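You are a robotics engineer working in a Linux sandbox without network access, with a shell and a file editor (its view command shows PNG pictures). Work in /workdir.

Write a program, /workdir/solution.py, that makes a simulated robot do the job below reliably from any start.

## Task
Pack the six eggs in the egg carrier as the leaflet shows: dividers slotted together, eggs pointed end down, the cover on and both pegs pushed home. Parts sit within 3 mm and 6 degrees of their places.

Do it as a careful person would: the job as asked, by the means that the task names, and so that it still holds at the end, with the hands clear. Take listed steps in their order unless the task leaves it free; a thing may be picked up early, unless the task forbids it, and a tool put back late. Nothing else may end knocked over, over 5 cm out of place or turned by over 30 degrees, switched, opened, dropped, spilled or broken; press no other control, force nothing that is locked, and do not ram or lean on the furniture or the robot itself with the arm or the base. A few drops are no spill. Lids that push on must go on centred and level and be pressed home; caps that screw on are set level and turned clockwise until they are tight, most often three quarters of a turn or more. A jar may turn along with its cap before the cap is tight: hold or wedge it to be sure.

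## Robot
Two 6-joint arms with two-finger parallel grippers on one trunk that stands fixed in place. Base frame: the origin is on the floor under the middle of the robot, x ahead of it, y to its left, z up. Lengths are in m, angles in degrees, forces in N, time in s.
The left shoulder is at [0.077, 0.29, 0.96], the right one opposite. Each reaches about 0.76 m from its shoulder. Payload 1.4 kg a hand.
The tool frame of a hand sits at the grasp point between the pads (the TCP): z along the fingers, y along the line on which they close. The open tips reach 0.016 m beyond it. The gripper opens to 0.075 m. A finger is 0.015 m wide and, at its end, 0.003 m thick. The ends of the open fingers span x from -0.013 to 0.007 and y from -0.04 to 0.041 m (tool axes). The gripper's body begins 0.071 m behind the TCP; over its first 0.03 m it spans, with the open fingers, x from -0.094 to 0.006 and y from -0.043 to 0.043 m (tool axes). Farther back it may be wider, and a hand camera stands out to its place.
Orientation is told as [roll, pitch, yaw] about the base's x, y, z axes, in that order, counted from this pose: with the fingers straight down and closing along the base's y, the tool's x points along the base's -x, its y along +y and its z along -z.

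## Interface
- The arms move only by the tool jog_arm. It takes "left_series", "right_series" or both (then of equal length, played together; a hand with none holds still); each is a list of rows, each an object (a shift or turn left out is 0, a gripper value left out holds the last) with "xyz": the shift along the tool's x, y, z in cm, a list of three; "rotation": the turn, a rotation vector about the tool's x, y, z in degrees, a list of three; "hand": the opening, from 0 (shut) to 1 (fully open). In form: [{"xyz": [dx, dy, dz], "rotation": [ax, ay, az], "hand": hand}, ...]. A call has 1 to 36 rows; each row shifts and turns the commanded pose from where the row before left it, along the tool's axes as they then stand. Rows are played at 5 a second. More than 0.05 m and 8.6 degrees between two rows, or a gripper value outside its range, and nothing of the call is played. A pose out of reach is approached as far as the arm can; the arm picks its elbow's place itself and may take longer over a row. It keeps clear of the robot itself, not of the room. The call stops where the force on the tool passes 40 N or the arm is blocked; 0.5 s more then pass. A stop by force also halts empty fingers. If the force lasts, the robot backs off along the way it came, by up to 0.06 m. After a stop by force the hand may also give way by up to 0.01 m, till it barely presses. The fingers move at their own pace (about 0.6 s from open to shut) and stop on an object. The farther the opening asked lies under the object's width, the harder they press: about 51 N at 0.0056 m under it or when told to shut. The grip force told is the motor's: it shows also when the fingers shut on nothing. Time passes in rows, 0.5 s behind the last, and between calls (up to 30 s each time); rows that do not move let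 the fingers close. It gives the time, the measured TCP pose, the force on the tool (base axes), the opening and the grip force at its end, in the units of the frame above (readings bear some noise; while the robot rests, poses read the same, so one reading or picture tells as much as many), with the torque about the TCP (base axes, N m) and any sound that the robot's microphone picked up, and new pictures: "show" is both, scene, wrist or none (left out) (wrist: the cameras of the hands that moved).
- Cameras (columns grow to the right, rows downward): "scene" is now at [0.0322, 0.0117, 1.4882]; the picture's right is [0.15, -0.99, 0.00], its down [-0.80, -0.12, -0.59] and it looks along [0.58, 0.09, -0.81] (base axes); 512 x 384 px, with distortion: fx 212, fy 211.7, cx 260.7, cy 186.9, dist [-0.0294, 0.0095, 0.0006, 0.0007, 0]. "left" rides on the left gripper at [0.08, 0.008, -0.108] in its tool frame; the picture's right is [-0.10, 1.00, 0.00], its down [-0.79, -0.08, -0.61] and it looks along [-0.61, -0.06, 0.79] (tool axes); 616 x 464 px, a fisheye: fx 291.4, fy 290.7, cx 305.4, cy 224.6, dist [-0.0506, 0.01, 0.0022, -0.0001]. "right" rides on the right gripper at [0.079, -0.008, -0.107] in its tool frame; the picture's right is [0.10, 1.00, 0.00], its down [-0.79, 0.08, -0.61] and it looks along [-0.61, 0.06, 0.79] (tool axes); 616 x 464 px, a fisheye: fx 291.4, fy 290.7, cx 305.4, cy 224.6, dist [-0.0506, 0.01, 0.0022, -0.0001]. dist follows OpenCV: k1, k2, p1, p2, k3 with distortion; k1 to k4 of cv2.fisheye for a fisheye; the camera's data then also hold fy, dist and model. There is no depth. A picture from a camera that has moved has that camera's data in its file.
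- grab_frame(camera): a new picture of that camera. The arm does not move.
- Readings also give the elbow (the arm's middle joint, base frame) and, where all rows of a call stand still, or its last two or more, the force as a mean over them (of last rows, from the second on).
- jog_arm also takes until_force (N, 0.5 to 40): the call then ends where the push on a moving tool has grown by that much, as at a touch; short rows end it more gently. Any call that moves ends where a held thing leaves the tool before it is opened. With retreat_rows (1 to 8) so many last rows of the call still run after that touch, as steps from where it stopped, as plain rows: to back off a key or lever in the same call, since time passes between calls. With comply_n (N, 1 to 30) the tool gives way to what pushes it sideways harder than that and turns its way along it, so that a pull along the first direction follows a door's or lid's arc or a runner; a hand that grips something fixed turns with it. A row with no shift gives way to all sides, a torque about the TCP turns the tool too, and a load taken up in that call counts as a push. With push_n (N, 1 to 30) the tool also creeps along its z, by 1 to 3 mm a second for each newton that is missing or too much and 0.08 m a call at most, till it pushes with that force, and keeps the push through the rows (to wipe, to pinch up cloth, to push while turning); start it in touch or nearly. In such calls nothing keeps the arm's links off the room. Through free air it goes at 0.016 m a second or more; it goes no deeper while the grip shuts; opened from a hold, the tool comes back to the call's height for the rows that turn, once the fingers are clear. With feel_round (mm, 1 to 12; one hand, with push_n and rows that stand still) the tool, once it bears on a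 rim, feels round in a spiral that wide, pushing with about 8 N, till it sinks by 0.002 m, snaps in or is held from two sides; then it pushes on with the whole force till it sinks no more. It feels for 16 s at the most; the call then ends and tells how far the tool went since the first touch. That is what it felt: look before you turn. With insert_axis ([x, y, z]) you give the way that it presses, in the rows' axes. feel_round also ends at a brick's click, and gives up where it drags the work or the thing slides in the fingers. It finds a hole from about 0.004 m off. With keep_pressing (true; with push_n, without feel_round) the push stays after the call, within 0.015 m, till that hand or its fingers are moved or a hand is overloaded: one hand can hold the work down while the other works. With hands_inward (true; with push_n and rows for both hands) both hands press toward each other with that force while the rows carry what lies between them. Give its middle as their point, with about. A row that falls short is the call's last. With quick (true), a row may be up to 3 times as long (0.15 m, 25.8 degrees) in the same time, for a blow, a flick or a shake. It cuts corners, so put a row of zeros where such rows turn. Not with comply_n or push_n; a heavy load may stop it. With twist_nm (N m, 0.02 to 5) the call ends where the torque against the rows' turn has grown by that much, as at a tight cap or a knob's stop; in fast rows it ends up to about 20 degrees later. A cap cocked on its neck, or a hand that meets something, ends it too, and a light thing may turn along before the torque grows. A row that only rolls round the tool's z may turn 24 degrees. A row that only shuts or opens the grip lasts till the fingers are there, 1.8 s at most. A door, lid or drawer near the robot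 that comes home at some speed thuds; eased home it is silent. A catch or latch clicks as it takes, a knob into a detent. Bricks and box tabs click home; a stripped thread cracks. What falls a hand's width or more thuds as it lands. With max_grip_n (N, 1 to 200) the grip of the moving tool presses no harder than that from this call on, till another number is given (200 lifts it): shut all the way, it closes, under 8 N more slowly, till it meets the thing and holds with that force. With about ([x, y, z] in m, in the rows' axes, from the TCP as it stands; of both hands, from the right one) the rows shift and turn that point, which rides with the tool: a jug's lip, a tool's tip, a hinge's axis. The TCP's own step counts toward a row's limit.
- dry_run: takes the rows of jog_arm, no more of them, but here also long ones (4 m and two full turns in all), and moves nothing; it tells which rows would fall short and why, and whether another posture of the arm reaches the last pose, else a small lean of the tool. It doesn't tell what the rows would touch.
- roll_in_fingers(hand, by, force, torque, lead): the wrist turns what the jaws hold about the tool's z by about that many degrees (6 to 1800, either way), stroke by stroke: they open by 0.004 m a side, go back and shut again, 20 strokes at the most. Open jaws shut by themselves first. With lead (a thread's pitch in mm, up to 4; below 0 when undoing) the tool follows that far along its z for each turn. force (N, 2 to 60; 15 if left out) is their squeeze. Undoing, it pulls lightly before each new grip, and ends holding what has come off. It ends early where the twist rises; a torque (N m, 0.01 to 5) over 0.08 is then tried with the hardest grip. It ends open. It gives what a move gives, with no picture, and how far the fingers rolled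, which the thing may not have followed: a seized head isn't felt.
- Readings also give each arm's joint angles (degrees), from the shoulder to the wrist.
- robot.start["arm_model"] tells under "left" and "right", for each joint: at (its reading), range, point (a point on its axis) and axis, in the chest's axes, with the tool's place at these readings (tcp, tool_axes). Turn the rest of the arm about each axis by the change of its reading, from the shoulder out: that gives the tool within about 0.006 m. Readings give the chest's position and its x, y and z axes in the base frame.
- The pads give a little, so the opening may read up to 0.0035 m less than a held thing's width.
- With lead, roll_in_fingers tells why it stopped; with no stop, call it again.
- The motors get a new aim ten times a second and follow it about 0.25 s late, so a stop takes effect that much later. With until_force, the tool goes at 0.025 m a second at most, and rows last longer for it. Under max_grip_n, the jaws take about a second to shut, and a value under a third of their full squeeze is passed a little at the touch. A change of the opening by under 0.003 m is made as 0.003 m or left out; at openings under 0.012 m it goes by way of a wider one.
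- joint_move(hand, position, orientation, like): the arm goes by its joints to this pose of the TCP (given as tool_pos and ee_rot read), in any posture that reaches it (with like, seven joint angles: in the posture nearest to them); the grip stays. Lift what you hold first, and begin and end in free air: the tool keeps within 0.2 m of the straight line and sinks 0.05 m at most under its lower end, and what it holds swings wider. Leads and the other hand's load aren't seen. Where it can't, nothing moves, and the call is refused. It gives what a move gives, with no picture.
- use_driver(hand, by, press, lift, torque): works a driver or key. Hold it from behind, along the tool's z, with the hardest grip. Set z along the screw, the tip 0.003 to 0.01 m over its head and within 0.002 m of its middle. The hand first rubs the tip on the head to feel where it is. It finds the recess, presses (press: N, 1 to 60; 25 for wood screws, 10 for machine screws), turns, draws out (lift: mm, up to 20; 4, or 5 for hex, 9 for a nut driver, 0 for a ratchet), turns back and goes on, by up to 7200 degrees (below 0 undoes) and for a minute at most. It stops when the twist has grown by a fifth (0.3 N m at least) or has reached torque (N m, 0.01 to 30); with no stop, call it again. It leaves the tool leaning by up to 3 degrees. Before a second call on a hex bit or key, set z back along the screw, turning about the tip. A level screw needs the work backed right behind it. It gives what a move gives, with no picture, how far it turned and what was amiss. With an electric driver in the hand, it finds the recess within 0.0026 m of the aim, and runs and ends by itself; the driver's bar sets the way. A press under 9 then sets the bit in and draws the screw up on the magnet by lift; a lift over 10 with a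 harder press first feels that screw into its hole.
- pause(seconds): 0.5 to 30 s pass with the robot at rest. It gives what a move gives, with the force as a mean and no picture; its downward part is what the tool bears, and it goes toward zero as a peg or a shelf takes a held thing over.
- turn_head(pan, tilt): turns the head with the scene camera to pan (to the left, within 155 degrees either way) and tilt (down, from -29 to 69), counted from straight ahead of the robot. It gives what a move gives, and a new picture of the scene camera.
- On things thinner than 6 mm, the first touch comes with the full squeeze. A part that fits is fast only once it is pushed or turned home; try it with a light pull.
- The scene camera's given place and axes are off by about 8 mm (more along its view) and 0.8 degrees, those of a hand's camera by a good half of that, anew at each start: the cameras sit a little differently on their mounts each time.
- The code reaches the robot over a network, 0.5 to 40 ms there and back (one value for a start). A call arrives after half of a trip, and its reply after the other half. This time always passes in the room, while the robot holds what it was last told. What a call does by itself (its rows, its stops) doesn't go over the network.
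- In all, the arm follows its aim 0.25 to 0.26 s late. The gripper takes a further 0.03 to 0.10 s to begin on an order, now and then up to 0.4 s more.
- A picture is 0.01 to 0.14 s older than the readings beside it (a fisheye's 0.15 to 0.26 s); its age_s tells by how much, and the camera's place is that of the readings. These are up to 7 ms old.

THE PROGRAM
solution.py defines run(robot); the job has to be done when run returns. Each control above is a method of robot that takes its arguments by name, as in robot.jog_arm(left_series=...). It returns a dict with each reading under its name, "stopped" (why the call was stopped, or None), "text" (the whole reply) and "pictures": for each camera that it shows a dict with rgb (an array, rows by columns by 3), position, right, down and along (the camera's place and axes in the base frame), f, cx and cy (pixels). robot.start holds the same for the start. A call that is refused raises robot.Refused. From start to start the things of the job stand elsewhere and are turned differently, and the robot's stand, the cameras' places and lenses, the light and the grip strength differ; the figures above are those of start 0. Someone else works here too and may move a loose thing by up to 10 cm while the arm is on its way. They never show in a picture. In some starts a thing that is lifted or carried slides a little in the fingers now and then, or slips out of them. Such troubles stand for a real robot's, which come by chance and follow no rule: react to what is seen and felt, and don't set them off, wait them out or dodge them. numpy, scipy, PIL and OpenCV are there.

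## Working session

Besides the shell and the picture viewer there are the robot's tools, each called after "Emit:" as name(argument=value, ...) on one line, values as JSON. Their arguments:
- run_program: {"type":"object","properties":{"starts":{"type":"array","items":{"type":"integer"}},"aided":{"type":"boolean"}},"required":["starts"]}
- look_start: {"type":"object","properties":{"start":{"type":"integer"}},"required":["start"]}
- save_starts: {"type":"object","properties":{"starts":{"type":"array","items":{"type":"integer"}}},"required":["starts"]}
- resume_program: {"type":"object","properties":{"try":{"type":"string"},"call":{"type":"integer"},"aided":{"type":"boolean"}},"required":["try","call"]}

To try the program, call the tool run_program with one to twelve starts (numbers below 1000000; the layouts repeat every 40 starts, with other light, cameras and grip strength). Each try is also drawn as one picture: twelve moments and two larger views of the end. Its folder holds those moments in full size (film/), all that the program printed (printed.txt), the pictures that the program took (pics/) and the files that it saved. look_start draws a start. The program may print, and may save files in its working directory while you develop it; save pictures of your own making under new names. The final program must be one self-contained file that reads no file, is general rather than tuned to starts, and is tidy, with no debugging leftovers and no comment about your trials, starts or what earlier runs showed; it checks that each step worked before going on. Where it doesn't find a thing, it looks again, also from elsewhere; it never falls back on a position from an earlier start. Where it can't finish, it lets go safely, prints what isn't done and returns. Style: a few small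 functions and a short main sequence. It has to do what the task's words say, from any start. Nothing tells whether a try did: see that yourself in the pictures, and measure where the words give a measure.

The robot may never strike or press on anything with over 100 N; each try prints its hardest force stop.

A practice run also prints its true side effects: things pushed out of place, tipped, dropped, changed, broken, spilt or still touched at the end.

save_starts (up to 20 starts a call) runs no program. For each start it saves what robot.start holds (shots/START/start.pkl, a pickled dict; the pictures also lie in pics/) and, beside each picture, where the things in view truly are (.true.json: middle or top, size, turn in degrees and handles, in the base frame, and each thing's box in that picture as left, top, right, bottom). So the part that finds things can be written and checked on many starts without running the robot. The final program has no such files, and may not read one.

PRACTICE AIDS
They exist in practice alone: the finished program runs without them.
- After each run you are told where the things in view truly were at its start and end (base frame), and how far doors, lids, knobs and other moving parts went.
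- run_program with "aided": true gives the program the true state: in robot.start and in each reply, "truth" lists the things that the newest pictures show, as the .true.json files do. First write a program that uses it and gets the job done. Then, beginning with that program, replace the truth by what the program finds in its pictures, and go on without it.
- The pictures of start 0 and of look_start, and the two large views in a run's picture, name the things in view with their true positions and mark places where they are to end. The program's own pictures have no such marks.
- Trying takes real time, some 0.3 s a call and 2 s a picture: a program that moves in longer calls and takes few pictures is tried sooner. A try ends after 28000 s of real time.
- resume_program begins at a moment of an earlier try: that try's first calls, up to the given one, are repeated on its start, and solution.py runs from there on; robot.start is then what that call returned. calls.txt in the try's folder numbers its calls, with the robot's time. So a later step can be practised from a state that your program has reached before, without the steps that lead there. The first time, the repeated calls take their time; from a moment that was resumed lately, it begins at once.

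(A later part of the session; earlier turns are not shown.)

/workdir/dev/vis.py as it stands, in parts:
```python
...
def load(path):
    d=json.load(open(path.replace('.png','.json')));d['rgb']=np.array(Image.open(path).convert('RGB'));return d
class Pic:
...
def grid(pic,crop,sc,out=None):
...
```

View /workdir/pics/m.png

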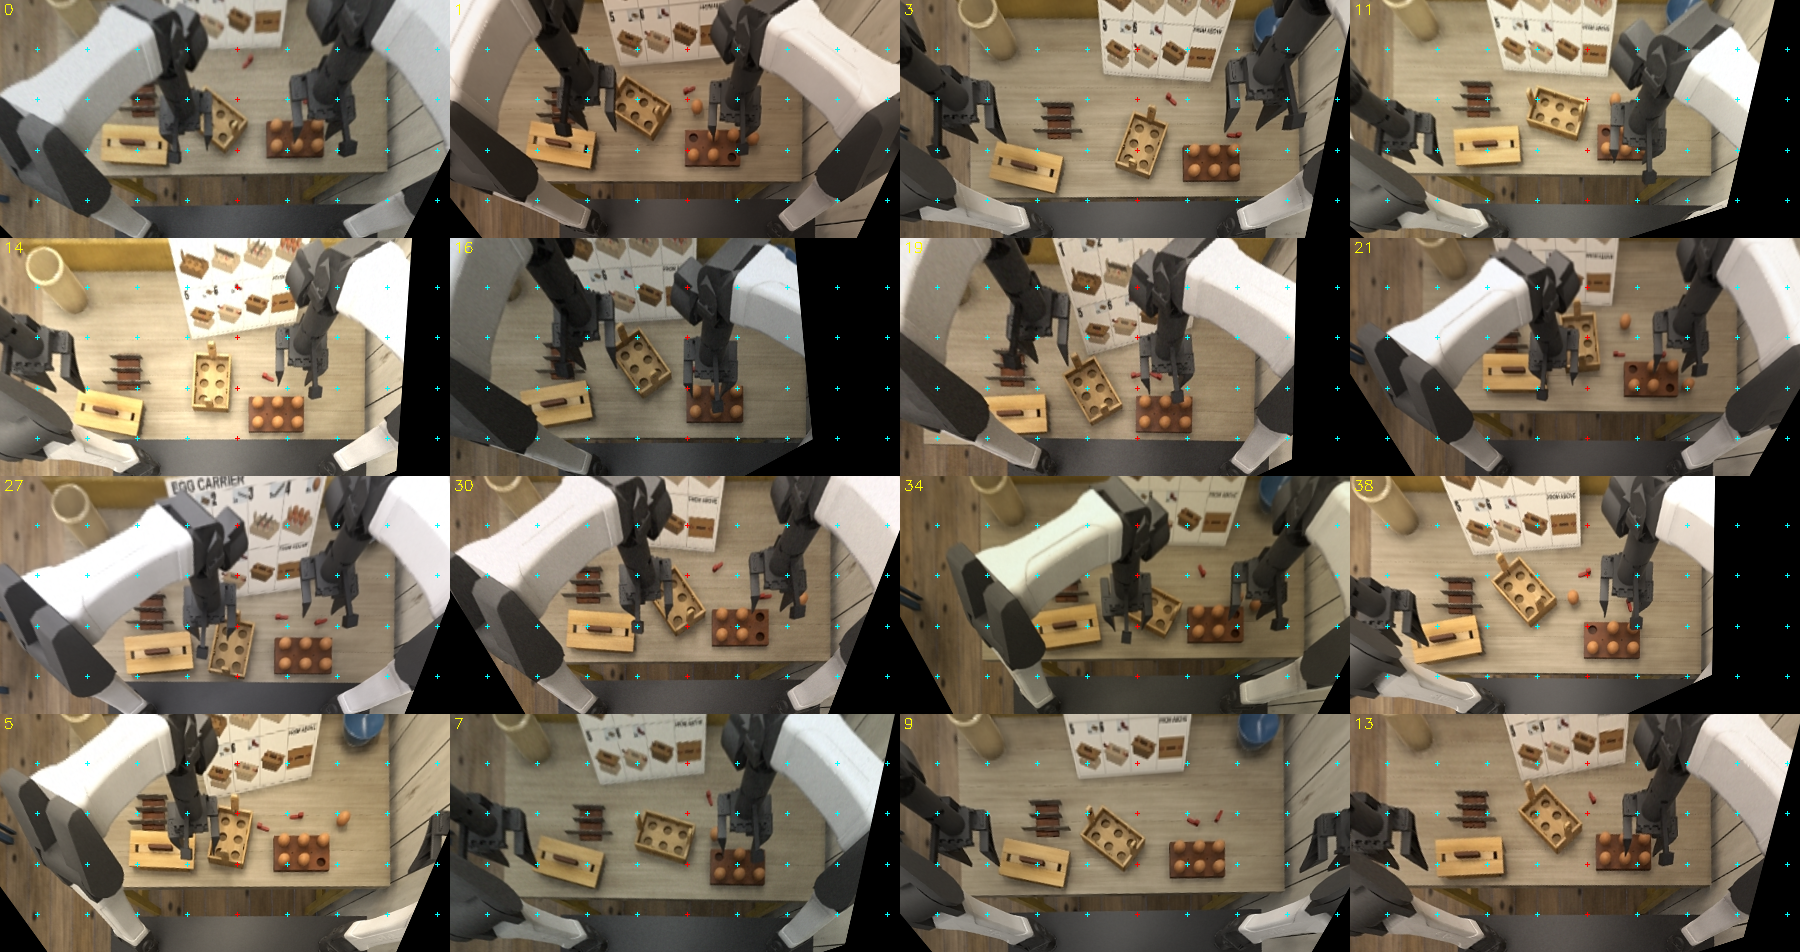

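```bash
cd /workdir/dev; cat > truth.py <<'E'
import json
def things(s):
    th={}
    for c in ['scene','left','right']:
        for t in json.load(open(f'/workdir/shots/{s%40}/pics/000_{c}.true.json'))['things']: th[(t['name'],tuple(t['centre']))]=t
    by={}
    for t in th.values():by.setdefault(t['name'],[]).append(t)
    return by
E
python3 - <<'E'
from vis import *
from truth import things
import pickle
for s in range(40):
    d=pickle.load(open(f'/workdir/shots/{s}/start.pkl','rb'));r=things(s)['long divider'][0]['centre']
    print(s,r[:2],d['left_tool_pos'],d['right_tool_pos'],d['left_ee_rot'][2],d['right_ee_rot'][2],d['head pan, tilt'],d['pictures']['scene']['f'])
d=pickle.load(open(f'/workdir/shots/1/start.pkl','rb'));p=Pic(d['pictures']['scene'])
grid(p,(300,100,512,384),2.5,'/workdir/pics/m.png')
E
```

```text
0 [0.56, 0.39] [0.3019, 0.1405, 0.968] [0.293, -0.1603, 1.022] -0.1 -0.1 [8.5, 54.2] 212.0
1 [0.51, 0.49] [0.3218, 0.2287, 0.9993] [0.3118, -0.1166, 0.967] 0.0 0.2 [5.7, 57.3] 225.5
2 [0.46, 0.44] [0.3411, 0.2004, 0.9683] [0.3011, -0.1441, 0.9912] 0.0 0.0 [16.8, 61.0] 206.7
3 [0.46, 0.29] [0.3054, 0.3909, 0.9691] [0.3038, -0.2563, 1.0272] 0.3 -0.1 [13.9, 64.4] 230.4
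4 [0.56, 0.44] [0.2966, 0.1556, 0.968] [0.2708, -0.4522, 0.9666] 0.0 -0.2 [11.5, 49.0] 223.5
5 [0.56, 0.34] [0.318, 0.1023, 0.9677] [0.2394, -0.4894, 1.0133] 0.0 0.0 [5.6, 57.9] 243.2
6 [0.56, 0.39] [0.2734, 0.4478, 1.0235] [0.2509, -0.4783, 0.9996] 0.2 -0.2 [13.0, 51.0] 271.5
7 [0.51, 0.39] [0.2675, 0.4538, 0.9972] [0.3113, -0.1221, 0.9913] 0.2 0.0 [17.7, 59.5] 226.8
8 [0.46, 0.39] [0.2762, 0.4417, 0.9663] [0.299, -0.1474, 1.02] 0.2 0.1 [14.0, 61.5] 251.0
9 [0.51, 0.34] [0.2823, 0.4321, 0.9639] [0.2369, -0.4907, 1.0038] 0.0 -0.2 [4.2, 55.0] 215.9
10 [0.51, 0.34] [0.2797, 0.4376, 0.9671] [0.3277, -0.2203, 0.9678] 0.0 0.0 [12.9, 59.1] 214.1
11 [0.56, 0.44] [0.2603, 0.4652, 0.9669] [0.2501, -0.1064, 1.016] 0.1 0.1 [17.7, 54.3] 251.1
12 [0.51, 0.44] [0.2461, 0.4803, 1.0114] [0.3073, -0.1284, 0.9675] 0.1 0.2 [11.8, 59.4] 237.9
13 [0.56, 0.44] [0.2554, 0.4728, 1.0047] [0.3029, -0.1418, 0.9894] 0.1 -0.1 [17.5, 56.9] 223.2
14 [0.41, 0.44] [0.2633, 0.4585, 1.0092] [0.2995, -0.1483, 0.9676] 0.1 -0.1 [21.8, 64.1] 233.3
15 [0.46, 0.29] [0.2951, 0.4057, 0.9665] [0.3204, -0.2311, 1.0165] 0.1 0.0 [-2.3, 62.3] 227.1
16 [0.46, 0.49] [0.3195, 0.2318, 1.0194] [0.2714, -0.0356, 0.9668] 0.0 0.1 [28.6, 61.6] 278.9
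17 [0.46, 0.29] [0.2669, 0.0535, 1.0036] [0.3257, -0.2743, 0.9681] -0.2 -0.1 [11.5, 59.5] 219.4
18 [0.46, 0.44] [0.2564, 0.4706, 0.9676] [0.3159, -0.1006, 0.9674] 0.2 0.1 [14.7, 60.3] 203.4
19 [0.41, 0.49] [0.3232, 0.2281, 1.0107] [0.2708, -0.0468, 0.9676] 0.0 0.1 [24.9, 63.2] 234.7
20 [0.56, 0.34] [0.2789, 0.4394, 0.9985] [0.2416, -0.4844, 0.9667] 0.1 -0.1 [10.3, 61.3] 251.6
21 [0.56, 0.34] [0.3147, 0.1002, 0.9704] [0.3322, -0.2143, 0.9996] -0.3 -0.1 [0.8, 55.6] 242.9
22 [0.41, 0.44] [0.2986, 0.1434, 0.968] [0.2596, -0.0815, 0.9895] -0.1 0.1 [22.1, 64.3] 229.3
23 [0.51, 0.34] [0.3207, 0.0906, 0.9681] [0.2282, -0.4971, 0.992] -0.2 -0.1 [7.8, 60.9] 250.1
24 [0.56, 0.39] [0.2695, 0.451, 1.0206] [0.2535, -0.474, 0.9657] 0.1 -0.2 [21.5, 55.9] 211.0
25 [0.46, 0.34] [0.2936, 0.4159, 0.9676] [0.2999, -0.2562, 0.9683] 0.3 0.0 [-0.2, 68.8] 203.2
26 [0.46, 0.44] [0.3392, 0.2017, 0.9677] [0.3115, -0.1181, 0.9676] 0.0 0.2 [20.2, 61.7] 243.6
27 [0.41, 0.34] [0.2651, 0.0698, 0.9678] [0.3323, -0.2133, 0.9676] -0.1 -0.2 [13.1, 56.7] 208.0
28 [0.51, 0.34] [0.2851, 0.4304, 0.9674] [0.3296, -0.2184, 0.9677] 0.2 -0.2 [4.1, 55.0] 205.2
29 [0.56, 0.44] [0.2508, 0.4748, 0.9668] [0.3088, -0.1262, 0.9662] 0.2 0.2 [13.8, 46.1] 227.5
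30 [0.51, 0.39] [0.3161, 0.1044, 0.9681] [0.335, -0.2096, 0.9676] -0.2 -0.1 [4.5, 57.9] 278.9
31 [0.46, 0.44] [0.2502, 0.4779, 0.9682] [0.3139, -0.1059, 0.9678] 0.1 0.3 [12.7, 60.3] 204.8
32 [0.41, 0.34] [0.3133, 0.1127, 0.9681] [0.3011, -0.146, 0.9678] -0.2 -0.2 [5.7, 63.3] 237.1
33 [0.46, 0.44] [0.3346, 0.2087, 0.9677] [0.315, -0.109, 0.9678] 0.0 0.1 [16.4, 61.0] 235.5
34 [0.51, 0.29] [0.2731, 0.0242, 0.9688] [0.3019, -0.2941, 0.9679] -0.2 0.0 [-0.7, 60.3] 235.6
35 [0.46, 0.39] [0.2965, 0.1553, 0.9683] [0.3028, -0.1404, 0.9681] -0.1 0.2 [14.1, 61.5] 208.8
36 [0.56, 0.34] [0.3145, 0.1081, 0.9677] [0.2983, -0.1502, 0.9957] -0.3 0.0 [4.7, 56.5] 275.1
37 [0.56, 0.44] [0.3345, 0.2085, 0.9676] [0.2721, -0.4473, 0.9923] 0.0 0.0 [18.1, 54.6] 252.8
38 [0.46, 0.49] [0.2275, 0.5026, 0.9655] [0.3189, -0.0906, 0.9669] -0.1 0.1 [24.9, 58.2] 276.7
39 [0.46, 0.44] [0.2991, 0.1485, 1.0275] [0.2749, -0.4453, 0.9962] 0.0 0.0 [15.4, 62.8] 263.7
```

View /workdir/pics/m.png

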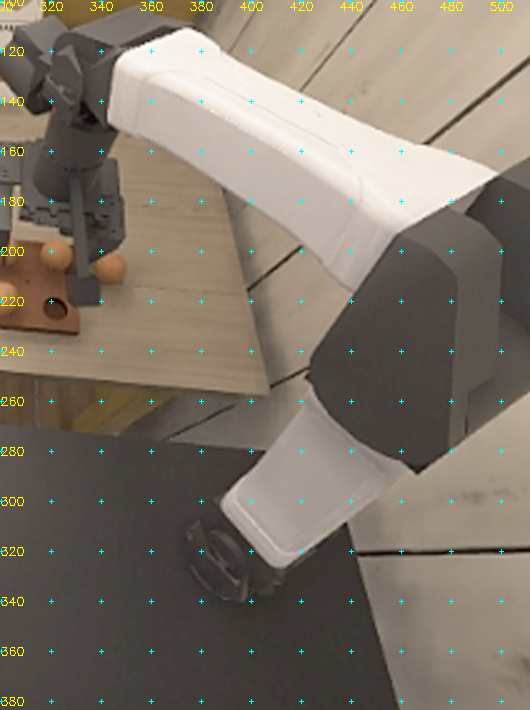

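```bash
cd /workdir; ls; ls dev runs; wc -l dev/*.py
```

```text
dev
pics
runs
shots
solution.py
start0
tab.py
dev:
__pycache__
an1.py
an2.py
car22.pkl
ex.py
kin.py
meas1.py
meas2.py
meas3.py
meas4.py
meas5.py
meas6.py
mont.py
o27.pkl
rect.py
truth.py
vis.py

runs:
002_start1
004_start14
005_start22
006_start27
   20 dev/an1.py
   40 dev/an2.py
   39 dev/ex.py
   35 dev/kin.py
   64 dev/meas1.py
   62 dev/meas2.py
   69 dev/meas3.py
   23 dev/meas4.py
   55 dev/meas5.py
   31 dev/meas6.py
   18 dev/mont.py
   14 dev/rect.py
    8 dev/truth.py
   56 dev/vis.py
  534 total
```

```bash
cd /workdir; cat dev/kin.py dev/ex.py dev/vis.py dev/truth.py dev/mont.py; cat solution.py
```

```text
import numpy as np
from scipy.spatial.transform import Rotation as Rot
DOWN=np.diag([-1.,1.,-1.])
def rpy2R(rpy): return Rot.from_euler('xyz',rpy,degrees=True).as_matrix()@DOWN
def R2rpy(R): return Rot.from_matrix(R@DOWN).as_euler('xyz',degrees=True)
def rv(v): return Rot.from_rotvec(v).as_matrix()
class Kin:
    def __init__(s,start,side):
        m=start['arm_model'][side]
        s.idx=[0,1,3,4,5,6]
        s.at=np.array(m['at'])[s.idx]; s.rng=np.array(m['range'])[s.idx]
        c=np.array(start['chest position'])
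        s.pt=np.array(m['point'])[s.idx]+c; s.ax=np.array(m['axis'])[s.idx]
        s.ax/=np.linalg.norm(s.ax,axis=1)[:,None]
        s.p0=np.array(m['tcp'])+c; s.R0=Rot.from_matrix(np.array(m['tool_axes']).T).as_matrix()
    def fk(s,q,full=False):
        R=np.eye(3);t=np.zeros(3);P=[];A=[]
        for i in range(6):
            P.append(R@s.pt[i]+t);A.append(R@s.ax[i])
            Ri=rv(s.ax[i]*np.radians(q[i]-s.at[i]))
            t=t+R@(s.pt[i]-Ri@s.pt[i]);R=R@Ri
        p=R@s.p0+t;Rt=R@s.R0
        if full: return p,Rt,np.array(P),np.array(A)
        return p,Rt
    def ik(s,p,R,q0=None,it=60):
        q=np.array(s.at if q0 is None else q0,float)
        for _ in range(it):
            pc,Rc,P,A=s.fk(q,True)
            e=np.r_[p-pc,0.2*Rot.from_matrix(R@Rc.T).as_rotvec()]
            if np.linalg.norm(e)<1e-5:break
            J=np.r_[np.cross(A,pc-P).T,0.2*A.T]
            d=np.degrees(J.T@np.linalg.solve(J@J.T+1e-4*np.eye(6),e))
            d*=min(1,20/np.abs(d).max())
            q=np.clip(q+d,s.rng[:,0],s.rng[:,1])
        return q,np.linalg.norm(e)
import numpy as np, pickle
from kin import *
np.set_printoptions(precision=4,suppress=True,linewidth=170)
class Arm:
    def __init__(s,robot,side):
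        s.r=robot;s.side=side;s.last=robot.start
        s.p=np.array(robot.start[side+'_tool_pos']);s.R=rpy2R(robot.start[side+'_ee_rot'])
    def meas(s): return np.array(s.last[s.side+'_tool_pos']),rpy2R(s.last[s.side+'_ee_rot'])
    def rows(s,p,R,hand=None,step=0.04,dstep=8):
        w=Rot.from_matrix(s.R.T@R).as_rotvec()
        n=max(1,int(np.ceil(max(np.linalg.norm(p-s.p)/step,np.degrees(np.linalg.norm(w))/dstep))))
        rows=[];Rc=s.R
        for i in range(n):
            row={'xyz':(100*Rc.T@(p-s.p)/n).tolist(),'rotation':(np.degrees(w)/n).tolist()}
            if hand is not None: row['hand']=hand
            rows.append(row);Rc=Rc@rv(w/n)
        return rows
    def go(s,p,R=None,hand=None,step=0.04,dstep=8,hold=0,**kw):
        p=np.array(p,float);R=s.R if R is None else R
        rows=s.rows(p,R,hand,step,dstep)+[{}]*hold
        for i in range(0,len(rows),36):
            s.last=s.r.jog_arm(**{s.side+'_series':rows[i:i+36]},**kw)
        s.p,s.R=p,R
        pm,Rm=s.meas()
        print(s.side,'cmd',p,'err mm',1000*(pm-p),'deg',np.degrees(Rot.from_matrix(Rm@R.T).as_rotvec()),'F',s.last[s.side+'_force'],'w',s.last[s.side+'_width'],s.last['stopped'])
        return s.last
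def pose(yaw=0,tilt=0,az=0):
    a=np.radians(az)
    return rv(np.radians(tilt)*np.array([np.sin(a),-np.cos(a),0]))@rpy2R([0,0,yaw])
CAM={'left':np.array([0.08,0.008,-0.108]),'right':np.array([0.079,-0.008,-0.107])}
def viewpose(side,t,R,dist,ang=15):
    a=np.radians(ang)
    return np.array(t)-dist*R@np.array([-np.sin(a),0,np.cos(a)])-R@CAM[side]
def view(A,t,R,dist,ang=15,up=None):
    p=viewpose(A.side,t,R,dist,ang)
    k=Kin(A.r.start,A.side);q,e=k.ik(p,R)
    if e>1e-3: print('unreachable',p,q);return
    if up: A.go([A.p[0],A.p[1],max(up,A.p[2])]);A.go([p[0],p[1],max(up,p[2])],R)
    A.go(p,R,hold=2,show='wrist')
import numpy as np, cv2, json
from scipy.spatial.transform import Rotation as Rot
from scipy.optimize import least_squares
from PIL import Image
np.set_printoptions(precision=4,suppress=True,linewidth=170)
def rv(v): return Rot.from_rotvec(v).as_matrix()
def T(R=np.eye(3),p=(0,0,0)):
    M=np.eye(4);M[:3,:3]=R;M[:3,3]=p;return M
def inv(M): return T(M[:3,:3].T,-M[:3,:3].T@M[:3,3])
def ap(M,P): return np.asarray(P)@M[:3,:3].T+M[:3,3]
def Rz(d): return rv([0,0,np.radians(d)])
def load(path):
    d=json.load(open(path.replace('.png','.json')));d['rgb']=np.array(Image.open(path).convert('RGB'));return d
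class Pic:
    def __init__(s,d):
        s.d=d;s.rgb=d['rgb'];s.k=np.array(d['dist']);s.fish=d['model']=='fisheye'
        s.f=np.array([d['f'],d['fy']]);s.c=np.array([d['cx'],d['cy']])
        s.T=T(Rot.from_matrix(np.array([d['right'],d['down'],d['along']]).T).as_matrix(),d['position'])
        s.L=cv2.GaussianBlur(np.log(s.rgb.astype(np.float32)+12),(0,0),0.7)
    def proj(s,P):
        r=np.maximum(np.hypot(P[...,0],P[...,1]),1e-9);k=s.k
        th=np.arctan2(r,P[...,2]);t2=th*th
        return s.c+s.f*P[...,:2]*(th*(1+t2*(k[0]+t2*(k[1]+t2*(k[2]+t2*k[3]))))/r)[...,None]
    def ray(s,uv):
        m=(np.asarray(uv,float)-s.c)/s.f;td=np.maximum(np.linalg.norm(m,axis=-1),1e-9);th=td.copy();k=s.k
        for _ in range(8):
            t2=th*th;th=td/(1+t2*(k[0]+t2*(k[1]+t2*(k[2]+t2*k[3]))))
        return np.concatenate([m*(np.sin(th)/td)[...,None],np.cos(th)[...,None]],-1)
    def samp(s,uv):
        uv=uv.astype(np.float32);return cv2.remap(s.L,uv[...,0],uv[...,1],cv2.INTER_LINEAR,borderMode=cv2.BORDER_REPLICATE)
def show(pic,pts,out=None,sc=3,crop=None,col=(0,255,0)):
    im=cv2.resize(pic.rgb,None,fx=sc,fy=sc,interpolation=cv2.INTER_CUBIC)
    im=(255*(im/255.)**0.75).astype(np.uint8)
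    if not isinstance(pts,list): pts=[(pts,col)]
    for P,c in pts:
        for u,v in P:
            if np.isfinite(u) and abs(u)<2000 and abs(v)<2000: cv2.circle(im,(int((u+.5)*sc*4-2),int((v+.5)*sc*4-2)),4,c,-1,cv2.LINE_AA,2)
    if crop is not None: im=im[max(0,int(crop[1]*sc)):int(crop[3]*sc),max(0,int(crop[0]*sc)):int(crop[2]*sc)]
    im=im[::-1,::-1]
    if out: Image.fromarray(im).save(out)
    return im
def sheet(ims,cols,out):
    h=max(i.shape[0] for i in ims);w=max(i.shape[1] for i in ims)
    W=np.zeros((h*((len(ims)+cols-1)//cols),w*cols,3),np.uint8)
    for i,m in enumerate(ims): W[(i//cols)*h:(i//cols)*h+m.shape[0],(i%cols)*w:(i%cols)*w+m.shape[1]]=m
    Image.fromarray(W).save(out)
def grid(pic,crop,sc,out=None):
    x0,y0,x1,y1=crop
    im=cv2.resize(pic.rgb[y0:y1,x0:x1],None,fx=sc,fy=sc,interpolation=cv2.INTER_CUBIC)
    im=(255*(im/255.)**0.7).astype(np.uint8)
    for x in range((x0+19)//20*20,x1,20):
        X=int((x-x0+.5)*sc);cv2.putText(im,str(x),(X-12,10),0,0.4,(255,255,0),1)
        for y in range((y0+19)//20*20,y1,20): cv2.drawMarker(im,(X,int((y-y0+.5)*sc)),(0,255,255),0,5,1)
    for y in range((y0+19)//20*20,y1,20): cv2.putText(im,str(y),(0,int((y-y0+.5)*sc)+4),0,0.4,(255,255,0),1)
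    if out: Image.fromarray(im).save(out)
    return im
import json
def things(s):
    th={}
    for c in ['scene','left','right']:
        for t in json.load(open(f'/workdir/shots/{s%40}/pics/000_{c}.true.json'))['things']: th[(t['name'],tuple(t['centre']))]=t
    by={}
    for t in th.values():by.setdefault(t['name'],[]).append(t)
    return by
import sys
from PIL import Image, ImageDraw
# mont.py out cols scale rot files...
out=sys.argv[1];cols=int(sys.argv[2]);sc=float(sys.argv[3]);rot=int(sys.argv[4])
ims=[]
for f in sys.argv[5:]:
    crop=None
    if ':' in f: f,c=f.split(':');crop=tuple(map(int,c.split(',')))
    m=Image.open(f).convert('RGB')
    if crop:m=m.crop(crop)
    m=m.resize((int(m.width*sc),int(m.height*sc)),Image.LANCZOS)
    if rot:m=m.rotate(180)
    ImageDraw.Draw(m).text((3,3),f.split('/')[-1],fill=(255,255,0))
    ims.append(m)
w=max(m.width for m in ims);h=max(m.height for m in ims)
W=Image.new('RGB',(w*cols,h*((len(ims)+cols-1)//cols)))
for i,m in enumerate(ims):W.paste(m,((i%cols)*w,(i//cols)*h))
W.save(out)
import sys;sys.path.insert(0,'/workdir/dev')
from ex import *
LOG=[]
def rec(A,tag):
    d={k:v for k,v in A.last.items() if k not in('text','truth')}
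    LOG.append((tag,A.side,A.p.copy(),A.R.copy(),d))
def run(robot):
    rng=np.random.default_rng(1)
    L=Arm(robot,'left');R=Arm(robot,'right')
    c=np.array([0.309,0.025,0.77])
    for A,B,sg in((L,R,1),(R,L,-1)):
        B.go([0.3,-0.35*sg,0.98],pose(0))
        k=Kin(robot.start,A.side)
        A.go([0.33,0.25*sg,0.95],pose(0))
        for h in(0,0.25,0.5,0.75,1):
            A.go(A.p,hand=h,hold=4,show='wrist');rec(A,'hand')
        n=0
        while n<14:
            Rt=pose(-sg*45+rng.uniform(-90,90),rng.uniform(0,30),-sg*45+rng.uniform(-60,60))
            p=viewpose(A.side,c,Rt,rng.uniform(.22,.3),rng.uniform(10,25))
            q,e=k.ik(p,Rt)
            if e>1e-4 or p[2]<0.88 or (p+Rt@CAM[A.side])[2]<0.92 or abs(q[5])>110:continue
            A.go(p,Rt,hold=2,show='wrist');rec(A,'view');n+=1
        Rt=pose(-sg*45,10,-sg*45);p=viewpose(A.side,c,Rt,.24,18)
        A.go(p,Rt,hold=2)
        for ax in range(3):
            for s in(1,-1):
                d=np.eye(3)[ax]*s*0.02
                A.go(p+d);A.go(p,hold=2,show='wrist');rec(A,'dir')
        q,e=k.ik(p,Rt)
        for j in range(6):
            for dq in list(np.arange(0,1.6,.25))+list(np.arange(1.25,-1.6,-.25))+[0]:
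                qq=q.copy();qq[j]+=dq
                A.go(*k.fk(qq));rec(A,'j%d'%j)
        A.go([0.3,0.3*sg,0.98],pose(0))
    pickle.dump((dict(robot.start),LOG),open('log.pkl','wb'))
```

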